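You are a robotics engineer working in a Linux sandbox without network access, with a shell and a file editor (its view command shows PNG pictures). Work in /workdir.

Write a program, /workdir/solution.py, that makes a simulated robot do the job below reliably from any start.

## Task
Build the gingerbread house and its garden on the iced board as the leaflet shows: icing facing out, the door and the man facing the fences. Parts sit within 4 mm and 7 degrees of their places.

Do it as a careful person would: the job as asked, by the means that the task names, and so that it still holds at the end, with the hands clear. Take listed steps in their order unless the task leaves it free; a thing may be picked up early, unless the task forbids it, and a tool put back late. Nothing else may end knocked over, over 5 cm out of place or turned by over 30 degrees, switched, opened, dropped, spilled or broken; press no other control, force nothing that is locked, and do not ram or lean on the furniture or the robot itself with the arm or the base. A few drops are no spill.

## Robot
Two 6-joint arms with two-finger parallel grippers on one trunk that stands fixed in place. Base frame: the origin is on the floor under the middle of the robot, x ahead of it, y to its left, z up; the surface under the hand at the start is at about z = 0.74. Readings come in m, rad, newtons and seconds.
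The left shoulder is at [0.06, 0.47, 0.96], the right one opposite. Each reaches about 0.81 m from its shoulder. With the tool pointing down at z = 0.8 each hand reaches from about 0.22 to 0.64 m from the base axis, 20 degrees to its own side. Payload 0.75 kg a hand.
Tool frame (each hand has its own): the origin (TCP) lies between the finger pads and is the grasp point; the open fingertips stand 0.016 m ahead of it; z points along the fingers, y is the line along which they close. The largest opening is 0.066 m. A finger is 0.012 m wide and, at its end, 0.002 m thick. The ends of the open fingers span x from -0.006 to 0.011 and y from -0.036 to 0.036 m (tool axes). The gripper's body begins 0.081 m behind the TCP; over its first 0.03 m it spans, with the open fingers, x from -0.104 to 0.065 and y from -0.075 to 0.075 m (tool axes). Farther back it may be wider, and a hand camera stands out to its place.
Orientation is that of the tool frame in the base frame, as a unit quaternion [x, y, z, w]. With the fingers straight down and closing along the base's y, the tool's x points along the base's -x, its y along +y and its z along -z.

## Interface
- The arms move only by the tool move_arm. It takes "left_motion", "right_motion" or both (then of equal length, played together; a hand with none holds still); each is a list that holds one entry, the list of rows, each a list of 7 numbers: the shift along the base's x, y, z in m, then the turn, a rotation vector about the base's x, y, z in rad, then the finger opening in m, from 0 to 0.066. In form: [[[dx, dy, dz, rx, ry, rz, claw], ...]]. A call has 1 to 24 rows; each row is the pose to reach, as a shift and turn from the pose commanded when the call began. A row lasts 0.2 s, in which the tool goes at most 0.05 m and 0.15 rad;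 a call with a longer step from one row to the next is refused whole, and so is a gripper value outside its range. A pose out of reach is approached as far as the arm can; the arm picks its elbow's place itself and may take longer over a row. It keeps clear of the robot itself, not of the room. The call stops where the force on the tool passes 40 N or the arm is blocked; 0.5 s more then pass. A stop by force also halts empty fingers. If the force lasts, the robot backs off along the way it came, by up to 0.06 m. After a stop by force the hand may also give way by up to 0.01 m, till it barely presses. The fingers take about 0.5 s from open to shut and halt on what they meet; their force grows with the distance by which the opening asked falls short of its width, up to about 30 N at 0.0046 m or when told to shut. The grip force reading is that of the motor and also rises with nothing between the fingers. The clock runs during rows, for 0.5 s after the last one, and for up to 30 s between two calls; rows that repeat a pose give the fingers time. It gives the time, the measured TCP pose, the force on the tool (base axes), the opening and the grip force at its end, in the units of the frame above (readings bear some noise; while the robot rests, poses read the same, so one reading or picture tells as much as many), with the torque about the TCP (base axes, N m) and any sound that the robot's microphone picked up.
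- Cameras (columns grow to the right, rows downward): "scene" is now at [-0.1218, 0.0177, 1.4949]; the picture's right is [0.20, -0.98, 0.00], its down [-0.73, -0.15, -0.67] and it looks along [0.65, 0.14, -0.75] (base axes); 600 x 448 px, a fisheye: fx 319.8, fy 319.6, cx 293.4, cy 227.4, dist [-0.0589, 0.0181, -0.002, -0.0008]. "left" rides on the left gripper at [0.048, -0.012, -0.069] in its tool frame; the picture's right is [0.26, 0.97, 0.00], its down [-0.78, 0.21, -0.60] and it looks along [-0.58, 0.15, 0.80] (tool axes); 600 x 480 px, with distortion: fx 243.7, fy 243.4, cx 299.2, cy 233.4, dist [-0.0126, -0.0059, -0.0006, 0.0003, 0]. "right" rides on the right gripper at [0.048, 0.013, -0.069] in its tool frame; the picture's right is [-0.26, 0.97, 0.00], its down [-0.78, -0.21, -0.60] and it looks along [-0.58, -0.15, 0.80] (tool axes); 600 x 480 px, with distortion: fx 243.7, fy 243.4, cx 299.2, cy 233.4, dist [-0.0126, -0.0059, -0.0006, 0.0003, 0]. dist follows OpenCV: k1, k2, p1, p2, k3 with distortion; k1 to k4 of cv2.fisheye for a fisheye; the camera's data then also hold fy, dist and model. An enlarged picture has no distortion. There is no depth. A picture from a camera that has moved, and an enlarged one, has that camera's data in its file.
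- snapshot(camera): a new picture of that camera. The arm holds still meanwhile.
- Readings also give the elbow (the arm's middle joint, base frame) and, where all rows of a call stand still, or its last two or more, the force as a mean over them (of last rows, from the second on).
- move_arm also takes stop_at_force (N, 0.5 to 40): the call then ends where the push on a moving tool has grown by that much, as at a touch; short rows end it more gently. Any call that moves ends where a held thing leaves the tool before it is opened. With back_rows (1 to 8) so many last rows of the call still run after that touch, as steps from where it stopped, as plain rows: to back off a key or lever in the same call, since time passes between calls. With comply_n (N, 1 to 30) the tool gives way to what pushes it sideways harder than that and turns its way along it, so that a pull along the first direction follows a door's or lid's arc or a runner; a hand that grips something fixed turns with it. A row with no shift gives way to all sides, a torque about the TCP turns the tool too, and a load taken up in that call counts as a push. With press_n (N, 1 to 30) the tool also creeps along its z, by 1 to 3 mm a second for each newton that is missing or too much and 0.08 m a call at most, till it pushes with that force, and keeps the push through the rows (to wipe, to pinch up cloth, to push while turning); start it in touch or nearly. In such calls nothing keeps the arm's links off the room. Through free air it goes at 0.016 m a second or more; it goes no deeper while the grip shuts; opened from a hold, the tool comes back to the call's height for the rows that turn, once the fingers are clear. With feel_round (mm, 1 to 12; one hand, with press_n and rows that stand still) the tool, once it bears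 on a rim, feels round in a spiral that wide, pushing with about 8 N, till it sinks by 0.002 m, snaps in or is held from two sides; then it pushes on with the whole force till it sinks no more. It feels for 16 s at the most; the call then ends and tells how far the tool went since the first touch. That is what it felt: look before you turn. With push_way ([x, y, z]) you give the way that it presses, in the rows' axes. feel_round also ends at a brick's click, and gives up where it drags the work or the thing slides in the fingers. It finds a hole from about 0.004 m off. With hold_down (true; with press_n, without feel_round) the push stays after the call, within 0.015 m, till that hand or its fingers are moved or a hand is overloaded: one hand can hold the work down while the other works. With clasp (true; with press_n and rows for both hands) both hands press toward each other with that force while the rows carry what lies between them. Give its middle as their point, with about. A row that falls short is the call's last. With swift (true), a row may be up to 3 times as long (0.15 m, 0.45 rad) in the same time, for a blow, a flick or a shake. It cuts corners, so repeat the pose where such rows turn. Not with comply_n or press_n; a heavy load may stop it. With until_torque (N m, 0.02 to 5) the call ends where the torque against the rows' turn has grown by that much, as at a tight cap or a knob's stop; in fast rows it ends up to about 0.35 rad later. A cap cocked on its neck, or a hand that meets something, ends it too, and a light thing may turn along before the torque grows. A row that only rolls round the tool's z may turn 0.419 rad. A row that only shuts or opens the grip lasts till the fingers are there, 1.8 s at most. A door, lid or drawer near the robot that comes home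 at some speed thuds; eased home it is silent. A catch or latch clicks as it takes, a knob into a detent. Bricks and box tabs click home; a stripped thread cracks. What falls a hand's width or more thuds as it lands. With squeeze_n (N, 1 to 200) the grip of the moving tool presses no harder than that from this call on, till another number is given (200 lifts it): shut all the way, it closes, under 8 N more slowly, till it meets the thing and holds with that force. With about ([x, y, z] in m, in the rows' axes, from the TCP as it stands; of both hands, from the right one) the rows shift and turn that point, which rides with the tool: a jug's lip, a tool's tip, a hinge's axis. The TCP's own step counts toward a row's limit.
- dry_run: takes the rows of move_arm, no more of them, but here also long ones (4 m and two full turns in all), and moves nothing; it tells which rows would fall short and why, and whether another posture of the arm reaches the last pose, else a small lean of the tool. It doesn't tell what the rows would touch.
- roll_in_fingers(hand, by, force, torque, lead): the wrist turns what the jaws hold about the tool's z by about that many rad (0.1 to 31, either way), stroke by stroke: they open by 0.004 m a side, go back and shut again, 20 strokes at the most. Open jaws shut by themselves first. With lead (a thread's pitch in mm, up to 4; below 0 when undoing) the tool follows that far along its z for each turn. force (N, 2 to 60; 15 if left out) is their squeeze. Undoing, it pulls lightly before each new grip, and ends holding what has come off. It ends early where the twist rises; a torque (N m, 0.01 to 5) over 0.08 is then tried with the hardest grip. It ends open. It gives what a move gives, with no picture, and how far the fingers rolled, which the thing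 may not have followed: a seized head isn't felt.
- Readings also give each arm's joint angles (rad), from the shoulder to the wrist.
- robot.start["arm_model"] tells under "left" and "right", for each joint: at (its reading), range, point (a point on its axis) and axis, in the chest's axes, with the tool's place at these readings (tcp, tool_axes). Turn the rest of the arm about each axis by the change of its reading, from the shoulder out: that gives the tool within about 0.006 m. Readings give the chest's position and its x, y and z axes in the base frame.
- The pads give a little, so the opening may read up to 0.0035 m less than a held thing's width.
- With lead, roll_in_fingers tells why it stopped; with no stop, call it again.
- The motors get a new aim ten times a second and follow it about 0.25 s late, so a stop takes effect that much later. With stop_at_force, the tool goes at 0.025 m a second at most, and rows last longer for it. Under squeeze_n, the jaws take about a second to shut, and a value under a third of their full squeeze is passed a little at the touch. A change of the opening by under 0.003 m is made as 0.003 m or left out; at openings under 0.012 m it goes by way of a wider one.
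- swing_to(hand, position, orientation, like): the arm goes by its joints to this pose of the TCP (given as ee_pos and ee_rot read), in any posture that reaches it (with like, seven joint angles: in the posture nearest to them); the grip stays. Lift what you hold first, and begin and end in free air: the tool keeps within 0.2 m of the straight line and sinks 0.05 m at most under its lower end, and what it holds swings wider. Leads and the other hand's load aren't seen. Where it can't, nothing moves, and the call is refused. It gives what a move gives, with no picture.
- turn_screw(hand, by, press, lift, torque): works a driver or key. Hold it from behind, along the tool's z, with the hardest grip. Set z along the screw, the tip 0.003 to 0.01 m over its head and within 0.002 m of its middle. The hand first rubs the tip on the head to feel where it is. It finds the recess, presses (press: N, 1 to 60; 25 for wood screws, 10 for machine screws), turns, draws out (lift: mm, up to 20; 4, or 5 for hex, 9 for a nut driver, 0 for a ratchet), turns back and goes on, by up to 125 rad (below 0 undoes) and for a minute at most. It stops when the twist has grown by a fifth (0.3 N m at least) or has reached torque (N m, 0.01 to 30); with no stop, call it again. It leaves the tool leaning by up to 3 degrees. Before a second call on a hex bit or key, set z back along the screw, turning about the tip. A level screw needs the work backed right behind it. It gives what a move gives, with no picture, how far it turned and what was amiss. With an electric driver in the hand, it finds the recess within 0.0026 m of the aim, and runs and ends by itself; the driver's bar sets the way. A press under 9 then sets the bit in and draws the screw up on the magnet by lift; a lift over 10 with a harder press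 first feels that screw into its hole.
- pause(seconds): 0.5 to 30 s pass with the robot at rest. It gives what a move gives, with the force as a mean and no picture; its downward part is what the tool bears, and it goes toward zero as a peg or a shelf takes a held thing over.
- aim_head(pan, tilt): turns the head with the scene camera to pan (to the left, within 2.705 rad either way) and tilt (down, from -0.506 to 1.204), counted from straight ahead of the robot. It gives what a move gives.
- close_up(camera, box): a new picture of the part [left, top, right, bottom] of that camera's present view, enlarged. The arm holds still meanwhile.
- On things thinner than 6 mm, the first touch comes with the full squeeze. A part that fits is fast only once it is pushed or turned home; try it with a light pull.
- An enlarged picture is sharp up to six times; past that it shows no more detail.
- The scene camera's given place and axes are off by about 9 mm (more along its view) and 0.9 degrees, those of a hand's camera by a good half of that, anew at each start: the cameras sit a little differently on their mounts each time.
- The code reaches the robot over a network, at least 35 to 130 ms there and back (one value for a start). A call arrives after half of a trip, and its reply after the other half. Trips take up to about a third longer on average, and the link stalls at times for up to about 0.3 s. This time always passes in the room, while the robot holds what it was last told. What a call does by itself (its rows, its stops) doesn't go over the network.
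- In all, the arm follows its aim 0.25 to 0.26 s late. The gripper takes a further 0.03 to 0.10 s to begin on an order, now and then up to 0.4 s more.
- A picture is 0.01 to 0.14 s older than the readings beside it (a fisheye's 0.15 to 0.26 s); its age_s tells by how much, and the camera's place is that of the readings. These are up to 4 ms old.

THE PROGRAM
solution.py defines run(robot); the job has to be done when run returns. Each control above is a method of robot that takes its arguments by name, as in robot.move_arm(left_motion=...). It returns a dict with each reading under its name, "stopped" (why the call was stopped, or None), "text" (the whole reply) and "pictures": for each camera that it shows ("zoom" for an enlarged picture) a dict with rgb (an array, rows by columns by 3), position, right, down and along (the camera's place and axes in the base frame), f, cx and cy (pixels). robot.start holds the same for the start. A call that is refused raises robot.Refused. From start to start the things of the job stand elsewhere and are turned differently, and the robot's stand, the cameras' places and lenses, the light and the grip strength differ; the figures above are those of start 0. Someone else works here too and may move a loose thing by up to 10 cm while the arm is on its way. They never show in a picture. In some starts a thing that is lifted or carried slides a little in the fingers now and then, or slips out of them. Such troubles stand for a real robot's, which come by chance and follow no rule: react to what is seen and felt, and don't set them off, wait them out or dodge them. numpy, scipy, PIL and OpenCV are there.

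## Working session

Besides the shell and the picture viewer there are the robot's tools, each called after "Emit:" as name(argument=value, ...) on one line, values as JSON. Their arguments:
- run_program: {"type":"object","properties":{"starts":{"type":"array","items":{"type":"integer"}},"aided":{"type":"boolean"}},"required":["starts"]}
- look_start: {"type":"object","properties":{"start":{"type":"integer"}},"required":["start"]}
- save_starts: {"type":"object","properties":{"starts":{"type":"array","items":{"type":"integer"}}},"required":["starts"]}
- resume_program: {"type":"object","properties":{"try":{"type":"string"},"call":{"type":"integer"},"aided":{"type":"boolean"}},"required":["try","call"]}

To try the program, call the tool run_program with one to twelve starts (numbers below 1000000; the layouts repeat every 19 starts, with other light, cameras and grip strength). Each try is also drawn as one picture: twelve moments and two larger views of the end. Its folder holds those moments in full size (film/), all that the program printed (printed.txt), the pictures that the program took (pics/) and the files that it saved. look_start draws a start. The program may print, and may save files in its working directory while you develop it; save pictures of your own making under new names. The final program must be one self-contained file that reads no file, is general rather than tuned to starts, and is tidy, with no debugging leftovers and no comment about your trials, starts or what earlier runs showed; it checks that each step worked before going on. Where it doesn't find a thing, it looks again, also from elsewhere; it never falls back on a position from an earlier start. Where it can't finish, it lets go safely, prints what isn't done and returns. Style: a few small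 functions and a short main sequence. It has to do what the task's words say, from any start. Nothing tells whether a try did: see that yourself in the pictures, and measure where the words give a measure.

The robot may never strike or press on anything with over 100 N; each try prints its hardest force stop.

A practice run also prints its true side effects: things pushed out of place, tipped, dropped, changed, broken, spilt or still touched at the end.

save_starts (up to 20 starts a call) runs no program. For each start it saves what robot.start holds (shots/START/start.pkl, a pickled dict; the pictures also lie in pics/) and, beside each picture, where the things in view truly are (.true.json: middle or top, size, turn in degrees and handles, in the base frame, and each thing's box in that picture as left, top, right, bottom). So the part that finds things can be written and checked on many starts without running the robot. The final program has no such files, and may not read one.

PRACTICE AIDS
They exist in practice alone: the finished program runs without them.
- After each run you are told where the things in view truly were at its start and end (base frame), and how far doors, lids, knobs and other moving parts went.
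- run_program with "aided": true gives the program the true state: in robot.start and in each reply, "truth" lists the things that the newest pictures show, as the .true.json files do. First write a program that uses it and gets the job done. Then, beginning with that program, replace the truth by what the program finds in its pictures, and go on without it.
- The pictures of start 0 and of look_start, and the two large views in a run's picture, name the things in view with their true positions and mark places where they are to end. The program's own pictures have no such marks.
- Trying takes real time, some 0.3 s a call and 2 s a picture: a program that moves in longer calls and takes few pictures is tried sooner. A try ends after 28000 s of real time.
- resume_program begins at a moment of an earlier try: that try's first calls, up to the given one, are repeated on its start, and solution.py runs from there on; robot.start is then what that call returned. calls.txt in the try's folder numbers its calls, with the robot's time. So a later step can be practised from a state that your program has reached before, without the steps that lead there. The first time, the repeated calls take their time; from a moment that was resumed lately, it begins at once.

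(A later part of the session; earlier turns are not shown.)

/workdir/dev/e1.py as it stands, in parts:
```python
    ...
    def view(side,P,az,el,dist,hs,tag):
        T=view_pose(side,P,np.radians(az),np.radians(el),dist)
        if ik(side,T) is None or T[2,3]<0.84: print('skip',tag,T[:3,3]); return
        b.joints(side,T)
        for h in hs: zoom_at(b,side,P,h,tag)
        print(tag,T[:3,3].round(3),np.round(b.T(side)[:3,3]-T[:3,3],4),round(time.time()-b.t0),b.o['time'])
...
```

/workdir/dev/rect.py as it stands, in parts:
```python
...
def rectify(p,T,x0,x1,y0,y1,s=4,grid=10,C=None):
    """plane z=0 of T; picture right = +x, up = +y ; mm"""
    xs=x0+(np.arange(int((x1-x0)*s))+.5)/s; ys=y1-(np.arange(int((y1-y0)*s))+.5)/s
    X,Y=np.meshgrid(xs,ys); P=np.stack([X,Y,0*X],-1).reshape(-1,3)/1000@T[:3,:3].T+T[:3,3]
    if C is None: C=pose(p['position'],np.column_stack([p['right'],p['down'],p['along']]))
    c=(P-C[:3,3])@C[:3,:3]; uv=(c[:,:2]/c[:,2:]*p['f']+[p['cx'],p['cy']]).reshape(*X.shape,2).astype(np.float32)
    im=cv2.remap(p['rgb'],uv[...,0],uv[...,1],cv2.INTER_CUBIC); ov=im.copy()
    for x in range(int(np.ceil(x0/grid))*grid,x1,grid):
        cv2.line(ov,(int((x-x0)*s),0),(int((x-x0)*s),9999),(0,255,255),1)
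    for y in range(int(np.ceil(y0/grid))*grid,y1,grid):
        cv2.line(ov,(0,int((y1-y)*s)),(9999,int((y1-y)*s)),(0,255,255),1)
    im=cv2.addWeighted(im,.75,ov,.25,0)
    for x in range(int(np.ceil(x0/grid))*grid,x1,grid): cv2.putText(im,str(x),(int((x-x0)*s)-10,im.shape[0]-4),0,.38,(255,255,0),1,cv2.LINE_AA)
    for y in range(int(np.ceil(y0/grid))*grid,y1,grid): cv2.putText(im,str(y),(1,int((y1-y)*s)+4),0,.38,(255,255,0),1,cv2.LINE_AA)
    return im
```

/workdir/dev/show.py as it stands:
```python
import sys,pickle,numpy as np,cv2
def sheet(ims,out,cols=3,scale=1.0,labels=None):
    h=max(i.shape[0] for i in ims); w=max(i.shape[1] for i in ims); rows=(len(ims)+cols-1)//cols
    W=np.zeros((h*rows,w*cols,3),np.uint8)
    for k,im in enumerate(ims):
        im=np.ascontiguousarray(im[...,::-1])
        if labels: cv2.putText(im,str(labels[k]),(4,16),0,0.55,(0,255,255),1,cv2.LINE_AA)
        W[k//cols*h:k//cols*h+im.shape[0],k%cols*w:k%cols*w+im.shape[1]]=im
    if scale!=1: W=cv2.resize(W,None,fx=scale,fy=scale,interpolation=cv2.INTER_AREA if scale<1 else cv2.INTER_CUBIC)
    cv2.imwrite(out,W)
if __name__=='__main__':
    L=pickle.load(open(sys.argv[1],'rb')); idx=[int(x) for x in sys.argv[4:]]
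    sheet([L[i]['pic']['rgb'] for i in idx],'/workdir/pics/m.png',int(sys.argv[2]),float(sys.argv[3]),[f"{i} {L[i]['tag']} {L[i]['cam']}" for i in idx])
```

View /workdir/pics/m.png

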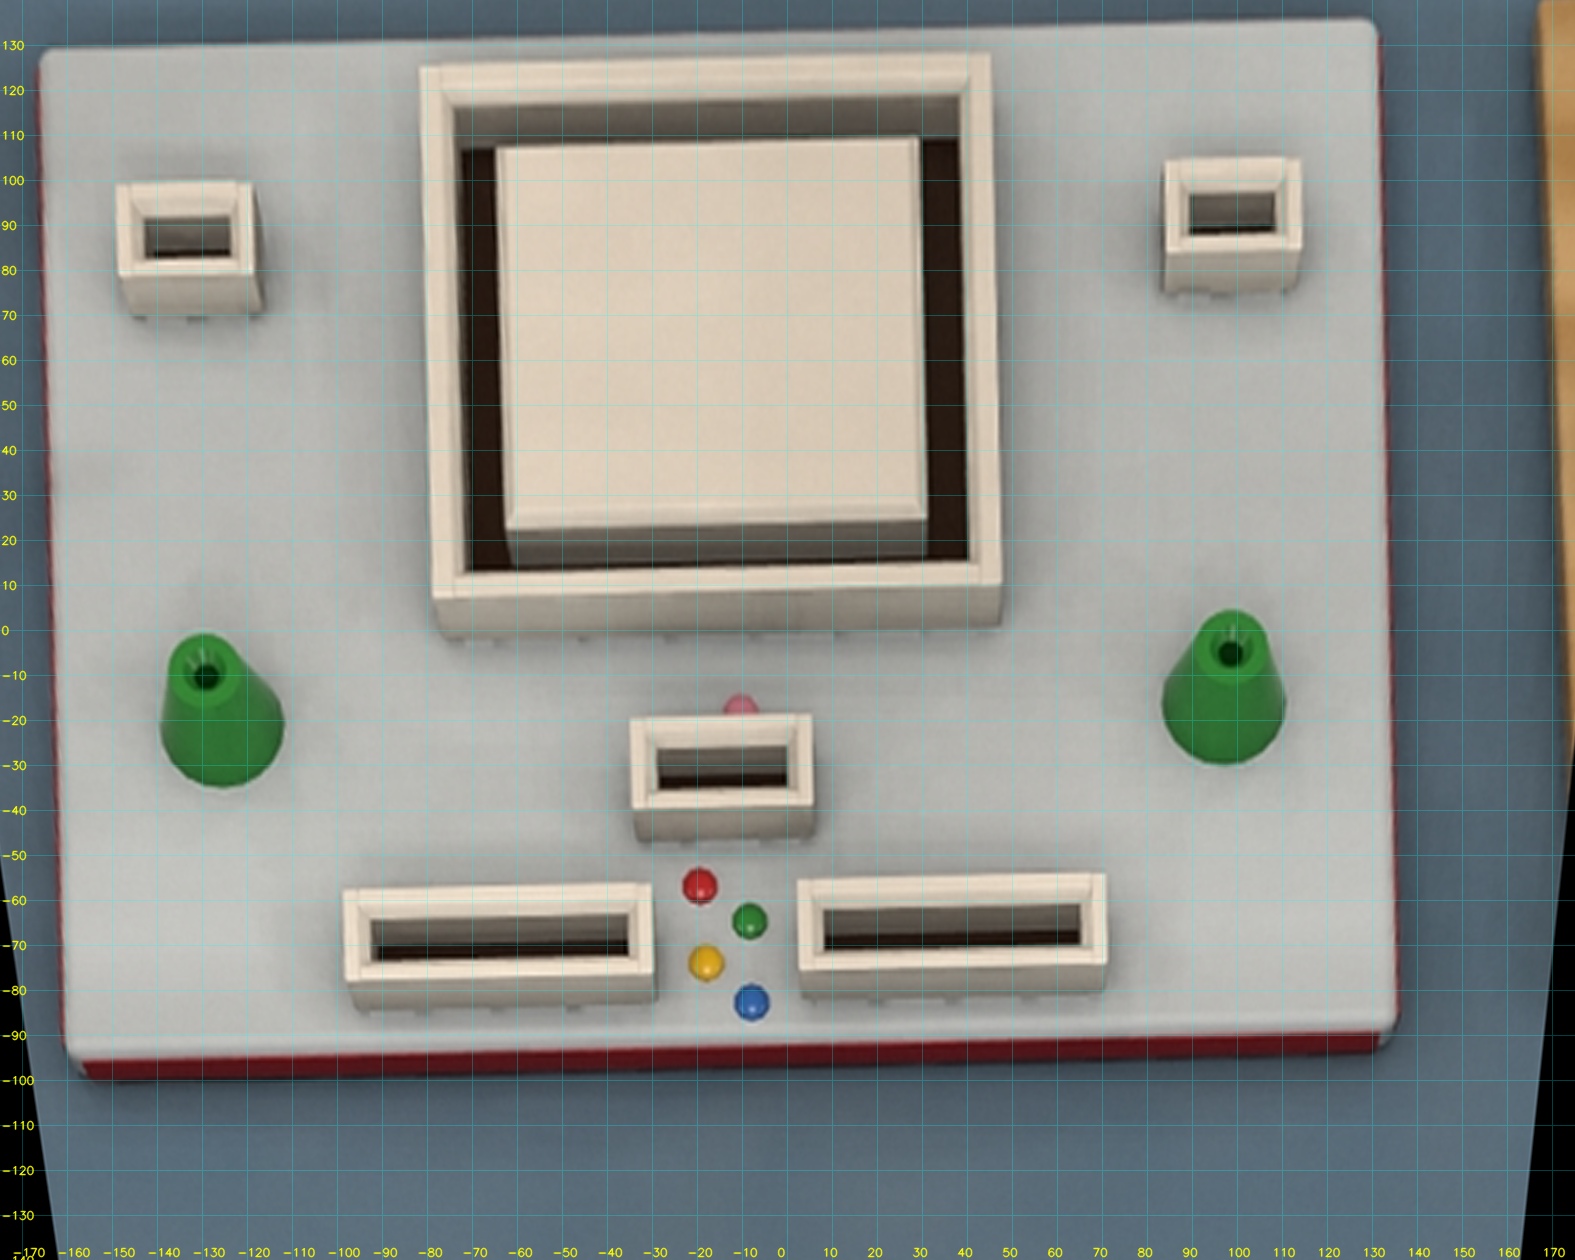

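```bash
cd /workdir/dev && cat > p1_geo.py <<'E'
import itertools

import cv2
import numpy as np
from scipy.spatial import ConvexHull
from scipy.spatial.transform import Rotation

MM, DEG = 0.001, np.pi / 180
X, Y, Z = np.eye(3)
TABLE = 0.74


# ---------------------------------------------------------------- poses (4 x 4) and twists (shift, turn)

def unit(v):
    return np.asarray(v, float) / max(np.linalg.norm(v), 1e-12)


def rot(v):
    return cv2.Rodrigues(np.asarray(v, float))[0]


def rotvec(R):
    return Rotation.from_matrix(R).as_rotvec()


def pose(p=(0, 0, 0), R=np.eye(3)):
    T = np.eye(4)
    T[:3, :3], T[:3, 3] = R, p
    return T


def inv(T):
    return pose(-T[:3, :3].T @ T[:3, 3], T[:3, :3].T)


def apply(T, points):
    return np.asarray(points) @ T[:3, :3].T + T[:3, 3]


def axes(z, y):
    """The axes with this z, and with y as near to this y as can be."""
    z = unit(z)
    y = unit(np.asarray(y) - z * np.dot(y, z))
    return np.column_stack([np.cross(y, z), y, z])


def nudge(twist):
    return pose(twist[:3], rot(twist[3:6]))


def twist_of(T):
    return np.r_[T[:3, 3], rotvec(T[:3, :3])]


def adjoint(T):
    """Carries a twist from the frame T into the frame that T is given in."""
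    R = T[:3, :3]
    return np.block([[R, np.cross(T[:3, 3], R.T).T], [np.zeros((3, 3)), R]])


def shifted(T, d):
    return pose(T[:3, 3] + d, T[:3, :3])


def apart(A, B):
    """Distance and angle between two poses."""
    return np.linalg.norm(A[:3, 3] - B[:3, 3]), np.linalg.norm(rotvec(A[:3, :3] @ B[:3, :3].T))


def blend(A, B, t):
    turn = rotvec(B[:3, :3] @ A[:3, :3].T)
    return pose(A[:3, 3] + t * (B[:3, 3] - A[:3, 3]), rot(t * turn) @ A[:3, :3])


def spans(starts, counts):
    """The index ranges starts[i] .. starts[i] + counts[i] in one array, and where each begins in it."""
    first = np.cumsum(counts) - counts
    return np.repeat(starts - first, counts) + np.arange(counts.sum()), first

E
cat > p2_solid.py <<'E'

# ---------------------------------------------------------------- solids made of coloured convex pieces

class Solid:
    def __init__(self, pieces):
        """pieces: pairs of corner points in mm and a colour."""
        planes, edges, corners = [], [], []
        for points, _ in pieces:
            hull = ConvexHull(np.asarray(points, float) * MM)
            base = sum(map(len, corners))
            corners.append(hull.points)
            planes.append(hull.equations[np.unique(hull.equations.round(6), axis=0, return_index=True)[1]])
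            for i, k in itertools.product(range(len(hull.simplices)), range(3)):
                j = hull.neighbors[i, k]
                if i < j and hull.equations[i, :3] @ hull.equations[j, :3] < 0.9999:
                    edges.append((np.delete(hull.simplices[i], k) + base, hull.equations[[i, j]]))
        self.corners, self.planes = np.vstack(corners), np.vstack(planes)
        self.counts = np.array([len(p) for p in planes])
        self.starts = np.cumsum(self.counts) - self.counts
        self.colours = np.array([colour for _, colour in pieces], float)
        self.ends, self.faces = (np.array(v) for v in zip(*edges))
        self.low, self.high = (np.array([f(c, 0) for c in corners]) for f in (np.min, np.max))
        self.box = np.array(list(itertools.product(*zip(self.low.min(0), self.high.max(0)))))
        self.centre = self.box.mean(0)
        self.radius = np.linalg.norm(self.corners - self.centre, axis=1).max()

    def cast(self, eye, rays):
        """For rays from the eye: how far along them the solid is hit, and the normal and colour there."""
        depth, normal, colour = np.full(len(rays), np.inf), np.zeros(rays.shape), np.zeros(rays.shape)
        near = np.flatnonzero(np.linalg.norm(np.cross(rays, self.centre - eye), axis=1)
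                              < self.radius * np.linalg.norm(rays, axis=1))
        enter, leave = 0, np.inf
        for k in range(3):
            a, b = (np.outer(1 / (rays[near, k] + 1e-12), v[:, k] - eye[k]) for v in (self.low, self.high))
            enter, leave = np.maximum(enter, np.minimum(a, b)), np.minimum(leave, np.maximum(a, b))
        ray, piece = np.nonzero(enter <= leave)
        if not len(ray):
            return depth, normal, colour
        ray, counts = near[ray], self.counts[piece]
        index, first = spans(self.starts[piece], counts)
        planes = self.planes[index]
        slope = np.einsum('ij,ij->i', planes[:, :3], np.repeat(rays[ray], counts, 0)) + 1e-12
        t = -(planes[:, :3] @ eye + planes[:, 3]) / slope
        enter = np.maximum.reduceat(np.where(slope < 0, t, -np.inf), first)
        leave = np.minimum.reduceat(np.where(slope > 0, t, np.inf), first)
        face = np.maximum.reduceat(np.where(t == np.repeat(enter, counts), index, 0), first)
        hits = np.flatnonzero((enter < leave) & (enter > 0))
        hits = hits[np.argsort(-enter[hits])]
        depth[ray[hits]], normal[ray[hits]] = enter[hits], self.planes[face[hits], :3]
        colour[ray[hits]] = self.colours[piece[hits]]
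        return depth, normal, colour

    def lines(self, eye):
        """The edges that can show from the eye: outlines of the pieces, and creases that face it."""
        facing = self.faces[:, :, :3] @ eye + self.faces[:, :, 3] > 0
        crease = np.einsum('ij,ij->i', self.faces[:, 0, :3], self.faces[:, 1, :3]) < 0.85
        return self.ends[(facing[:, 0] != facing[:, 1]) | (facing[:, 0] & crease)]

    def distance(self, points, within):
        """A lower bound of each point's distance from the solid, worked out up to `within`."""
        result = np.full(len(points), float(within))
        near = np.flatnonzero(np.all((points > self.box[0] - within) & (points < self.box[-1] + within), 1))
        if len(near):
            p = points[near, None]
            boxed = np.linalg.norm(np.maximum(0, np.maximum(self.low - p, p - self.high)), axis=2)
            sided = np.maximum.reduceat(p[:, 0] @ self.planes[:, :3].T + self.planes[:, 3], self.starts, axis=1)
            result[near] = np.where(boxed > 0, np.maximum(boxed, sided), sided).min(1).clip(max=within)
        return result


def box(x0, x1, y0, y1, z0, z1):
    return np.array(list(itertools.product((x0, x1), (y0, y1), (z0, z1))), float)


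def slab(outline, y0=-4, y1=4):
    """A convex outline (x, z), drawn out along y."""
    return np.array([(x, y, z) for x, z in outline for y in (y0, y1)], float)


def circle(x, y, r, n=16):
    return [(x + r * np.cos(a), y + r * np.sin(a)) for a in np.arange(n) * 2 * np.pi / n]


def lathe(x, y, profile, n=20):
    """A convex profile (radius, z), turned about the upright through x, y."""
    return np.array([(*p, z) for r, z in profile for p in circle(x, y, r, n)])


def mirrored(points):
    return [np.asarray(points, float) * (side, 1, 1) for side in (1, -1)]

E
cat > p4_eye.py <<'E'

# ---------------------------------------------------------------- matching solids to a picture

class View:
    """An undistorted picture and the things (name: solid, pose) that are expected in it."""

    def __init__(self, picture, T, things, lens=0.0):
        self.T, self.things = T, things
        self.f, self.c = picture['f'] * (1 + lens), np.array([picture['cx'], picture['cy']])
        self.image = picture['rgb'].astype(np.float32)
        self.size = np.array(self.image.shape[1::-1])
        self.blurred, self.gain = {}, np.ones(3)

    def project(self, points):
        return points[..., :2] / np.maximum(points[..., 2:], 1e-3) * self.f + self.c

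    def rays(self, pixels):
        return np.column_stack([(pixels - self.c) / self.f, np.ones(len(pixels))]) @ self.T[:3, :3].T

    def read(self, pixels, blur):
        """The picture's colours at these pixels, free of the camera's colour cast."""
        if blur not in self.blurred:
            self.blurred[blur] = cv2.GaussianBlur(self.image, (0, 0), blur)
        flat = pixels.reshape(len(pixels), -1, 2).astype(np.float32)
        found = cv2.remap(self.blurred[blur], flat, None, cv2.INTER_LINEAR, borderMode=cv2.BORDER_REPLICATE)
        return found.reshape(*pixels.shape[:-1], 3) / self.gain.astype(np.float32)

    def expect(self, pixels):
        """The depth, shaded colour and thing's number that the solids give at these pixels."""
        rays = self.rays(pixels)
        depth, colour, which = np.full(len(rays), 9.0), np.tile(np.array(WALL, float), (len(rays), 1)), np.full(len(rays), -1)
        for k, (solid, T) in enumerate(self.things.values()):
            d, normal, c = solid.cast(apply(inv(T), self.T[:3, 3]), rays @ T[:3, :3])
            hit = d < depth
            depth[hit], which[hit] = d[hit], k
            colour[hit] = c[hit] * (0.7 + 0.3 * (normal[hit] @ T[2, :3]).clip(-0.5, 1))[:, None]
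        return depth, colour, which

    def balance(self):
        """Finds the camera's brightness and colour cast from the things that fill the picture."""
        pixels = np.stack(np.meshgrid(*(np.arange(8, n, 16.0) for n in self.size)), -1).reshape(-1, 2)
        _, colour, which = self.expect(pixels)
        self.gain = np.ones(3)
        seen = self.read(pixels, 1.5)
        ratio = np.log((seen + 1) / (colour + 1))[(which >= 0) & (colour.max(1) > 70) & (seen.max(1) > 55)]
        if len(ratio) > 50:
            self.gain = np.exp(np.median(ratio - ratio[:, 1:2], 0) + np.median(ratio[:, 1]))

    def marks(self, name, T, most=450):
        """Points on the visible edges of a thing at the pose T, with the edges' normals and both sides' colours."""
        solid = self.things[name][0]
        self.things[name] = solid, T
        local = inv(self.T) @ T
        ends = solid.lines(inv(local)[:3, 3])
        a, b = (apply(local, solid.corners[ends[:, k]]) for k in (0, 1))
        length = np.linalg.norm(b - a, axis=1) * self.f / np.maximum(np.minimum(a[:, 2], b[:, 2]), 0.05)
        total = np.cumsum(length)
        at = np.arange(1, total[-1], max(3.0, total[-1] / 6000))
        edge = np.searchsorted(total, at)
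        part = (1 - (total[edge] - at) / length[edge])[:, None]
        points = a[edge] + part * (b - a)[edge]
        pixels = self.project(points)
        along = self.project(points + 1e-3 * (b - a)[edge]) - pixels
        normals = along[:, ::-1] * (1, -1) / (np.linalg.norm(along, axis=1, keepdims=True) + 1e-12)
        keep = np.flatnonzero((points[:, 2] > 0.02) & np.all((pixels > 4) & (pixels < self.size - 5), 1))
        keep = keep[::len(keep) // (4 * most) + 1]
        keep = keep[self.expect(pixels[keep])[0] > points[keep, 2] - 0.4 * MM]
        sides = np.stack([self.expect(pixels[keep] + s * normals[keep])[1] for s in (-1.2, 1.2)], 1)
        strong = np.flatnonzero(np.linalg.norm(sides[:, 1] - sides[:, 0], axis=1) > 35)
        strong = strong[np.linspace(0, len(strong) - 1, min(most, len(strong))).astype(int)]
        keep = keep[strong]
        self.source = ends[edge[keep]], part[keep]
        return apply(inv(local), points[keep]), normals[keep], sides[strong]

    def motion(self, points, T):
        """Where the points of a thing at T show, and how they move with a twist of the thing and with the lens."""
        local = inv(self.T) @ T
        p = apply(local, points)
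        pixels = self.project(p)
        flow = (local[:2, :3] - (p[:, :2] / p[:, 2:])[:, :, None] * local[2, :3]) * (self.f / p[:, 2])[:, None, None]
        return pixels, np.concatenate([flow, np.cross(points[:, None], flow), (pixels - self.c)[:, :, None]], 2)

    def likeness(self, pixels, normals, sides, blur):
        """For each mark (rows) at each of its trial pixels (columns): the step in colour, and its worth from 0 to 1."""
        reach = (1.0 + blur) * normals[:, None]
        before, after = self.read(pixels - reach, blur), self.read(pixels + reach, blur)
        wanted = (sides[:, 1] - sides[:, 0]).astype(np.float32)
        size = np.linalg.norm(wanted, axis=1)
        step = ((after - before) @ (wanted / size[:, None])[:, :, None])[..., 0]
        miss = sum(tint_miss(seen, sides[:, k], sides[:, 1 - k]) for k, seen in enumerate((before, after)))
        return step, np.clip(step / (0.45 * size[:, None]), 0, 1) * np.exp(-miss)


def tint(colours):
    """Hue and saturation in two numbers that hardly change with shade."""
    c = np.asarray(colours, np.float32) + np.float32(12)
    total = c[..., 0] + c[..., 1] + c[..., 2]
    return (c[..., 0] - c[..., 1]) / total, (c[..., 1] - c[..., 2]) / total


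def tint_miss(seen, own, other):
    """How ill colours fit one side of an edge, where they may be mixed with some of the other side's."""
    (a, b), (a0, b0), (a1, b1) = tint(seen), tint(own[:, None]), tint((0.6 * own + 0.4 * other)[:, None])
    da, db = a1 - a0, b1 - b0
    t = np.clip(((a - a0) * da + (b - b0) * db) / (da * da + db * db + 1e-6), -0.3, 1)
    return ((a - a0 - t * da) ** 2 + (b - b0 - t * db) ** 2) / (2 * 0.07 ** 2)


def rough_fit(view, name, T, prior):
    """Tries shifts of the thing's outline over the picture, as far as the prior allows; returns the best as a twist."""
    points, normals, sides = view.marks(name, T, 200)
    if len(points) < 15:
        return np.zeros(7)
    pixels, flow = view.motion(points, T)
    root = np.linalg.cholesky(prior + 1e-14 * np.eye(7))
    _, spread, modes = np.linalg.svd((flow @ root).reshape(-1, 7) / np.sqrt(len(points)), full_matrices=False)
    best, reach = np.zeros(7), 3 * spread
    while reach[0] > 3:
        blur = float(np.clip(np.round(reach[0] / 14), 1, 5))
        while True:
            grid = [np.arange(-int(r / (1.4 * blur)), int(r / (1.4 * blur)) + 1) * 1.4 * blur / s for r, s in zip(reach, spread)]
            if np.prod([len(g) for g in grid]) < 12000:
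                break
            blur += 1
        trials = best + np.array(list(itertools.product(*grid)))
        trials = trials[np.linalg.norm(trials, axis=1) <= max(3.5, np.linalg.norm(best) + 1)]
        moves = (flow @ root @ modes.T).astype(np.float32)
        worth = np.concatenate([view.likeness(pixels[:, None] + (moves @ t.T).transpose(0, 2, 1), normals, sides, blur)[1].mean(0)
                                for t in np.array_split(trials.astype(np.float32), len(trials) // 1000 + 1)])
        best = trials[np.argmax(worth * (1 - 0.015 * (trials ** 2).sum(1)))]
        reach = np.minimum(reach, 2 * blur if blur > 1 else 0)
    return root @ modes.T @ best


def edge_offsets(view, pixels, normals, sides, reach):
    """Each mark's three likeliest edges along its normal: their offsets in pixels and their worth."""
    t = np.arange(-reach - 1, reach + 2.0)
    step, worth = view.likeness(pixels[:, None] + t[:, None] * normals[:, None], normals, sides, 0.6)
    left, mid, right = step[:, :-2], step[:, 1:-1], step[:, 2:]
    worth = np.where((mid > left) & (mid >= right) & (mid > 9), worth[:, 1:-1], 0)
    offsets = t[1:-1] + np.clip(0.5 * (left - right) / np.minimum(left - 2 * mid + right, -1e-6), -0.5, 0.5)
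    order = np.argsort(-worth, axis=1)[:, :3]
    return np.take_along_axis(offsets, order, 1), np.take_along_axis(worth, order, 1)


def fit(view, name, T, prior):
    """Fits a thing to the picture. Returns its twist (and the lens error), the information that the picture
    holds about it, the share of its marks that were found, and the number of marks."""
    x = rough_fit(view, name, T, prior)
    stiffness = np.linalg.inv(prior + 1e-14 * np.eye(7))
    information, share, points = np.zeros((7, 7)), 0.0, ()
    for reach, widths in (8, (4, 3, 2, 1.5)), (4, (1.5, 1, 0.8)), (3, (0.8, 0.7)):
        if reach > 3:
            points, normals, sides = view.marks(name, T @ nudge(x))
        if len(points) < 15:
            return x, np.zeros((7, 7)), 0.0, len(points)
        pixels, flow = view.motion(points, T @ nudge(x))
        offsets, worth = edge_offsets(view, pixels + x[6] * flow[:, :, 6], normals, sides, reach)
        J, change = np.einsum('ij,ijk->ik', normals, flow), np.zeros(7)
        for width in np.repeat(widths, 2):
            miss = offsets - (J @ change)[:, None]
            weight = worth / (1 + (miss / width) ** 2) ** 2
            pick = np.arange(len(J)), weight.argmax(1)
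            weighted = J.T * weight[pick] / (1.0 * max(1, width)) ** 2
            information = weighted @ J
            change = np.linalg.solve(information + stiffness, weighted @ offsets[pick] - stiffness @ x)
        x = np.r_[twist_of(nudge(x) @ nudge(change)), x[6] + change[6]]
        found = (np.abs(miss[pick]) < 1.3) & (worth[pick] > 0.15)
        share = found.mean()
    view.things[name] = view.things[name][0], T @ nudge(x)
    view.last = points, normals, offsets[pick] - J @ change, weight[pick], found, sides
    return x, information, share, len(points)

E
cat > models0.py <<'E'
WALL,CLOTH,PLATE,ICING,DARK,RIBBON=(170,165,155),(88,113,136),(200,203,205),(232,227,215),(45,32,30),(175,35,48)
GREEN,BISCUIT,WOOD,WAFER,PINK,RED,YELLOW,BLACK,BLUE=(45,130,48),(170,98,50),(200,160,102),(200,170,100),(238,170,188),(185,28,35),(220,170,25),(42,42,42),(45,95,180)
D=dict(bz=10,bzr=8,bx=149.6,by=111.6,sz=22,wall=5.4,ch=2.2,chz=2.5,cl=0.7,fl=11,hy=40,hx=55,hd=50,ix=46.5,iy=41.5,
 tx=116,ty=62,tw=9,my=-58,mw=14,fx=50,fy=-95,fw=28,gx=112,gy=-40,gr0=13.5,gr1=8,gz=31.5,
 s1x=-5,s1y=-78,s2x=6,s2y=-86,s3x=-4,s3y=-95,s4x=6,s4y=-104,s5x=4,s5y=-39,sr=3.9,sh=3)
def socket(D,x,y,a,b,colour,floor):
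    a,b=a+D['cl'],b+D['cl']
    prof=[(0,D['bz']),(0,D['sz']-D['chz']),(D['ch'],D['sz']),(D['wall'],D['sz']),(D['wall'],D['bz'])]
    cs=[(1,1),(1,-1),(-1,-1),(-1,1),(1,1)]
    out=[(np.array([(x+i*(a+o),y+j*(b+o),z) for o,z in prof for i,j in pr]),colour) for pr in zip(cs,cs[1:])]
    return out+[(box(x-a,x+a,y-b,y+b,D['bz'],D['fl']),floor)]
def sweet(x,y,z,r,h): return lathe(x,y,[(r,z),(r,z+0.3*h),(0.75*r,z+0.75*h),(0.3*r,z+h)],12)
def board(D):
    P=[(box(-D['bx'],D['bx'],-D['by'],D['by'],0,D['bz']),PLATE),(box(-150,150,-108,108,0,D['bzr']),RIBBON),(box(-146,146,-112,112,0,D['bzr']),RIBBON)]
    P+=socket(D,0,D['hy'],D['hx'],D['hd'],ICING,DARK)+socket(D,0,D['my'],D['mw'],4,ICING,DARK)
    P.append((np.vstack([box(-D['ix']+o,D['ix']-o,D['hy']-D['iy']+o,D['hy']+D['iy']-o,D['bz'],z) for o,z in((0,D['sz']-D['chz']),(D['ch'],D['sz']))]),ICING))
    for s in(1,-1):
        P+=socket(D,s*D['tx'],D['ty'],D['tw'],4,ICING,DARK)+socket(D,s*D['fx'],D['fy'],D['fw'],4,ICING,DARK)
        P.append((lathe(s*D['gx'],D['gy'],[(D['gr0'],D['bz']),(D['gr1'],D['gz'])]),GREEN))
    for k,c in enumerate((RED,GREEN,YELLOW,BLUE,PINK)):
        P.append((sweet(D[f's{k+1}x'],D[f's{k+1}y'],D['bz'],D['sr'],D['sh']),c))
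    return P
def table(D): return [(box(150,1050,-800,800,-30,0),CLOTH)]
E
cat > devlib.py <<'E'
import pickle,time,sys
for f in('p1_geo.py','p2_solid.py','p4_eye.py'): exec(open('/workdir/dev/'+f).read())
from show import sheet
np.set_printoptions(precision=3,suppress=True,linewidth=170)
def camT(p):
    U,_,V=np.linalg.svd(np.column_stack([p['right'],p['down'],p['along']])); return pose(p['position'],U@V)
def cov(t,r,l=1e-5): return np.diag(np.r_[np.broadcast_to(t,3)*MM,np.broadcast_to(r,3)*DEG,l]**2)
def carry(A,C):
    M=np.eye(7); M[:6,:6]=adjoint(A); return M@C@M.T
def draw(view,names,im=None,lens=0):
    im=np.ascontiguousarray(view.image.astype(np.uint8)) if im is None else im
    for n in names:
        pts,nr,sd=view.marks(n,view.things[n][1],900)
        if len(pts)==0: continue
        px,_=view.motion(pts,view.things[n][1])
        o,w=edge_offsets(view,px,nr,sd,3)
        ok=((np.abs(o)<1.3)&(w>0.15)).any(1)
        for p,k in zip(px,ok): cv2.circle(im,(int(p[0]*16),int(p[1]*16)),14,(0,255,0) if k else (255,0,255),-1,cv2.LINE_AA,4)
    return im
E
cat > t1.py <<'E'
exec(open('/workdir/dev/devlib.py').read()); exec(open('/workdir/dev/models0.py').read())
L=pickle.load(open('/workdir/runs/005_start18/log.pkl','rb'))
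B=pose([0.392,0.028,TABLE],rot(-Z*np.pi/2)); S=Solid(board(D)); Tb=Solid(table(D))
ims=[]
for i in (1,7,8,9,10,21,22,14,11):
    p=L[i]['pic']; t=time.time()
    v=View(p,camT(p),{'table':(Tb,pose([0,0,TABLE])),'board':(S,B)}); v.balance()
    C=carry(inv(B)@v.T,cov(9,1) if i==1 else cov(8,2.5))
    x,I,sh,n=fit(v,'board',B,C)
    T=v.things['board'][1]; e=twist_of(inv(v.T)@B@inv(T)@v.T)
    print(i,v.gain,sh,n,e[:3]*1000,e[3:]/DEG,round(time.time()-t,2))
    ims.append(draw(v,['board']))
sheet(ims,'/workdir/pics/m.png',3,0.9)
E
python3 t1.py
```

```text
Still running in the background as job /tmp/bash_jobs.1000/edabe589155d (pid 1445).
```

View /workdir/pics/m.png

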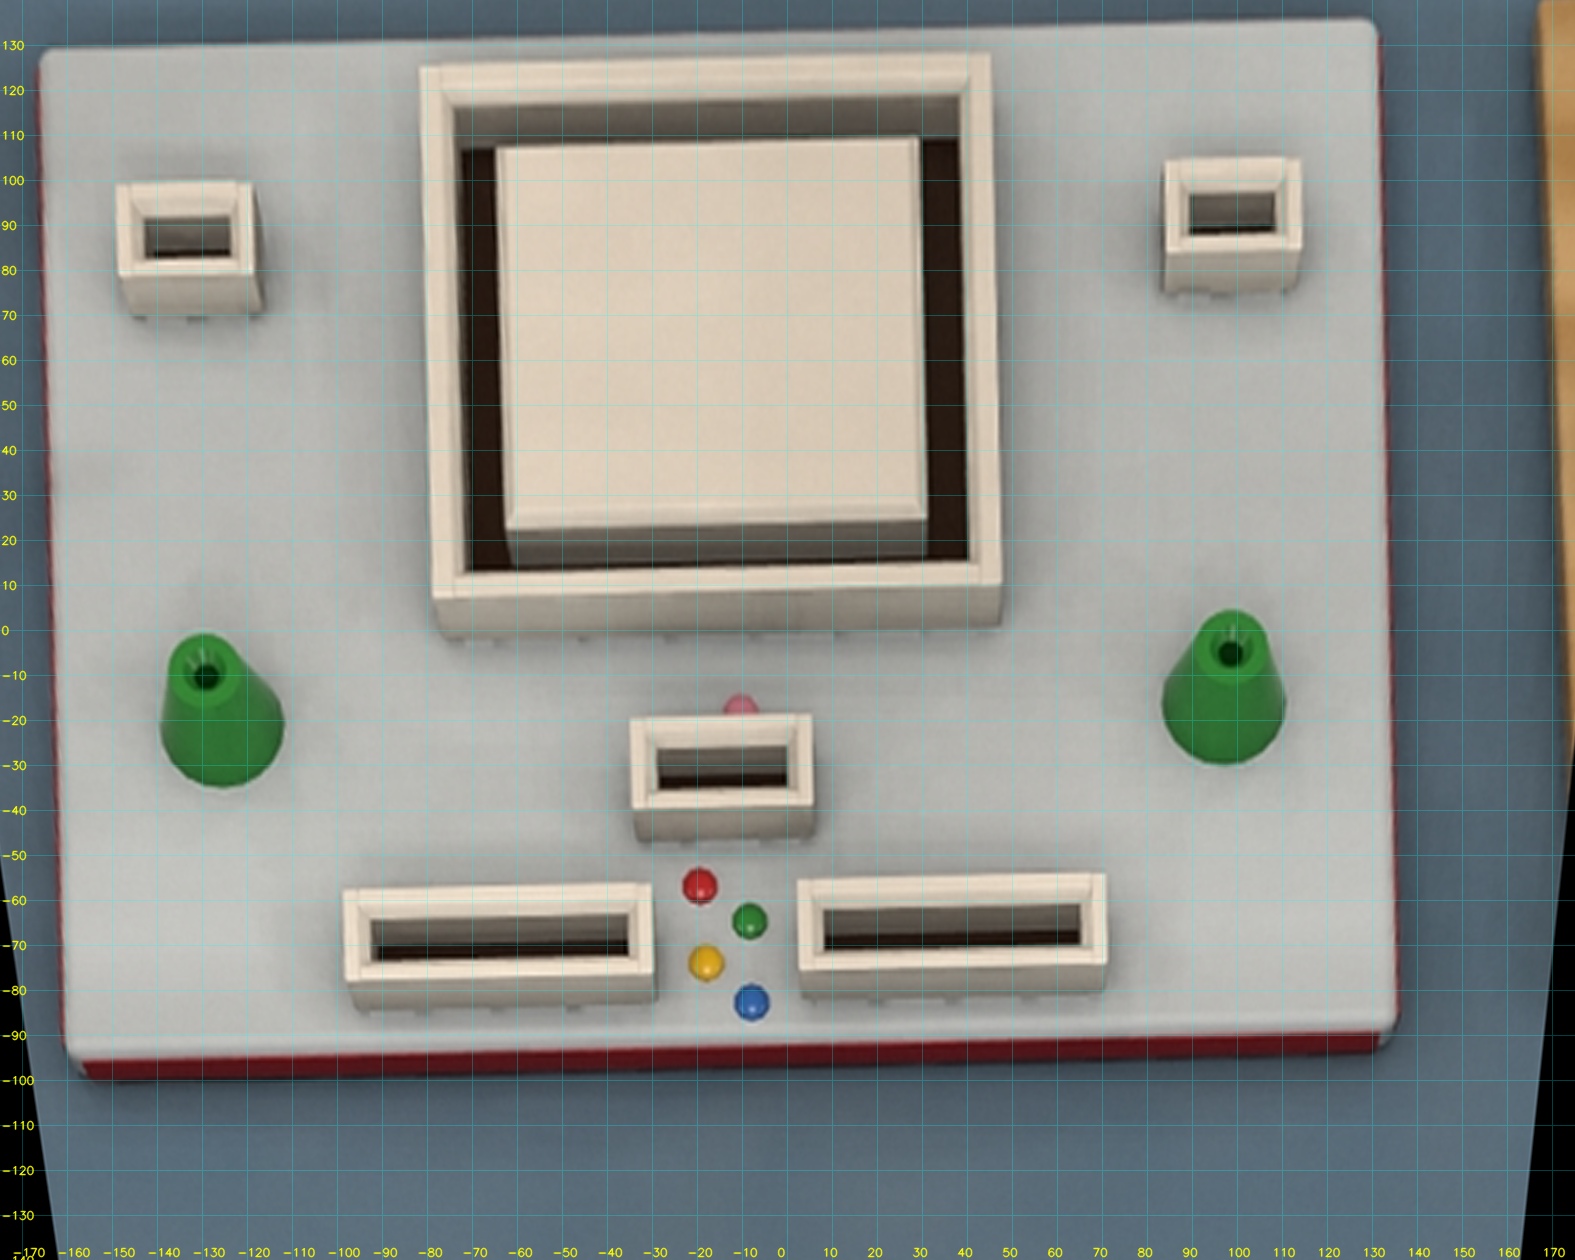

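```bash
kill -- -$(cat /tmp/bash_jobs.1000/edabe589155d/pid); cd /workdir/dev && python3 - <<'E'
s=open('p4_eye.py').read()
a=s.index('def rough_fit'); b=s.index('def edge_offsets')
s=s[:a]+'''def rough_fit(view, name, T, prior):
    """Slides a thing's outline over the picture as far as the prior allows, coarse to fine; returns the best twist."""
    points, normals, sides = view.marks(name, T, 160)
    if len(points) < 15:
        return np.zeros(7)
    pixels, flow = view.motion(points, T)
    root = np.linalg.cholesky(prior + 1e-14 * np.eye(7))
    _, spread, modes = np.linalg.svd((flow @ root).reshape(-1, 7) / np.sqrt(len(points)), full_matrices=False)
    moves = (flow @ root @ modes.T).astype(np.float32)

    def search(start, pair, reach, blur):
        steps = [np.arange(-(n := int(min(reach, 3.3 * s) / (1.3 * blur))), n + 1) * 1.3 * blur / s if k in pair else [0]
                 for k, s in enumerate(spread)]
        trials = start + np.array(list(itertools.product(*steps)))
        worth = view.likeness(pixels[:, None] + (moves @ trials.T).transpose(0, 2, 1), normals, sides, blur)[1].mean(0)
        return trials, worth * (1 - 0.012 * (trials ** 2).sum(1))

    coarse = int(np.clip(spread[0] / 5, 1, 8))
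    trials, worth = search(np.zeros(7), (0, 1), 30 * coarse, coarse)
    rivals = []
    while len(rivals) < 4 and worth.max() > 0 and spread[0] > 1:
        best = trials[worth.argmax()]
        worth[np.linalg.norm((trials - best) * spread, axis=1) < 4 * coarse] = 0
        for blur in sorted({coarse, (coarse + 1) // 2, (coarse + 3) // 4, 1}, reverse=True):
            for pair in (2, 3), (4, 5), (0, 1):
                near, value = search(best, pair, (6 if blur == coarse else 4) * blur, blur)
                best = near[value.argmax()]
        rivals.append((value.max(), tuple(best)))
    return root @ modes.T @ max(rivals)[1] if rivals else np.zeros(7)


'''+s[b:]
open('p4_eye.py','w').write(s)
E
timeout 100 python3 t1.py
```

```text
1 [0.952 0.894 0.826] 0.5466666666666666 450 [  6.267  15.457 -11.371] [-0.543  0.636  1.058] 0.09
7 [0.859 0.847 0.822] 0.5111111111111111 450 [-2.791  9.467  4.296] [ 1.579  2.072 -0.211] 0.09
8 [0.962 0.942 0.915] 0.33555555555555555 450 [ 5.675 -7.35   3.327] [-4.126  0.228 -3.658] 0.07
9 [0.979 0.931 0.865] 0.5066666666666667 450 [-2.017  2.298  0.479] [-0.557  1.644 -0.019] 0.07
10 [1.049 1.001 0.935] 0.5222222222222223 450 [ 7.552  4.609 -2.565] [ 0.121  1.098 -1.63 ] 0.07
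21 [0.936 0.876 0.819] 0.5555555555555556 450 [-1.862 -5.697  7.239] [ 1.62  -3.093  1.826] 0.07
22 [0.779 0.757 0.737] 0.35333333333333333 450 [-8.517 -1.687 19.518] [ 0.145 -5.624  1.151] 0.09
14 [1.265 0.939 0.721] 0.20444444444444446 450 [ 3.271  4.537 -0.858] [-0.11   1.367 -0.974] 0.05
11 [1.037 0.928 0.834] 0.6266666666666667 450 [ 6.192 -4.351 13.436] [-0.763  0.003 -2.49 ] 0.06
```

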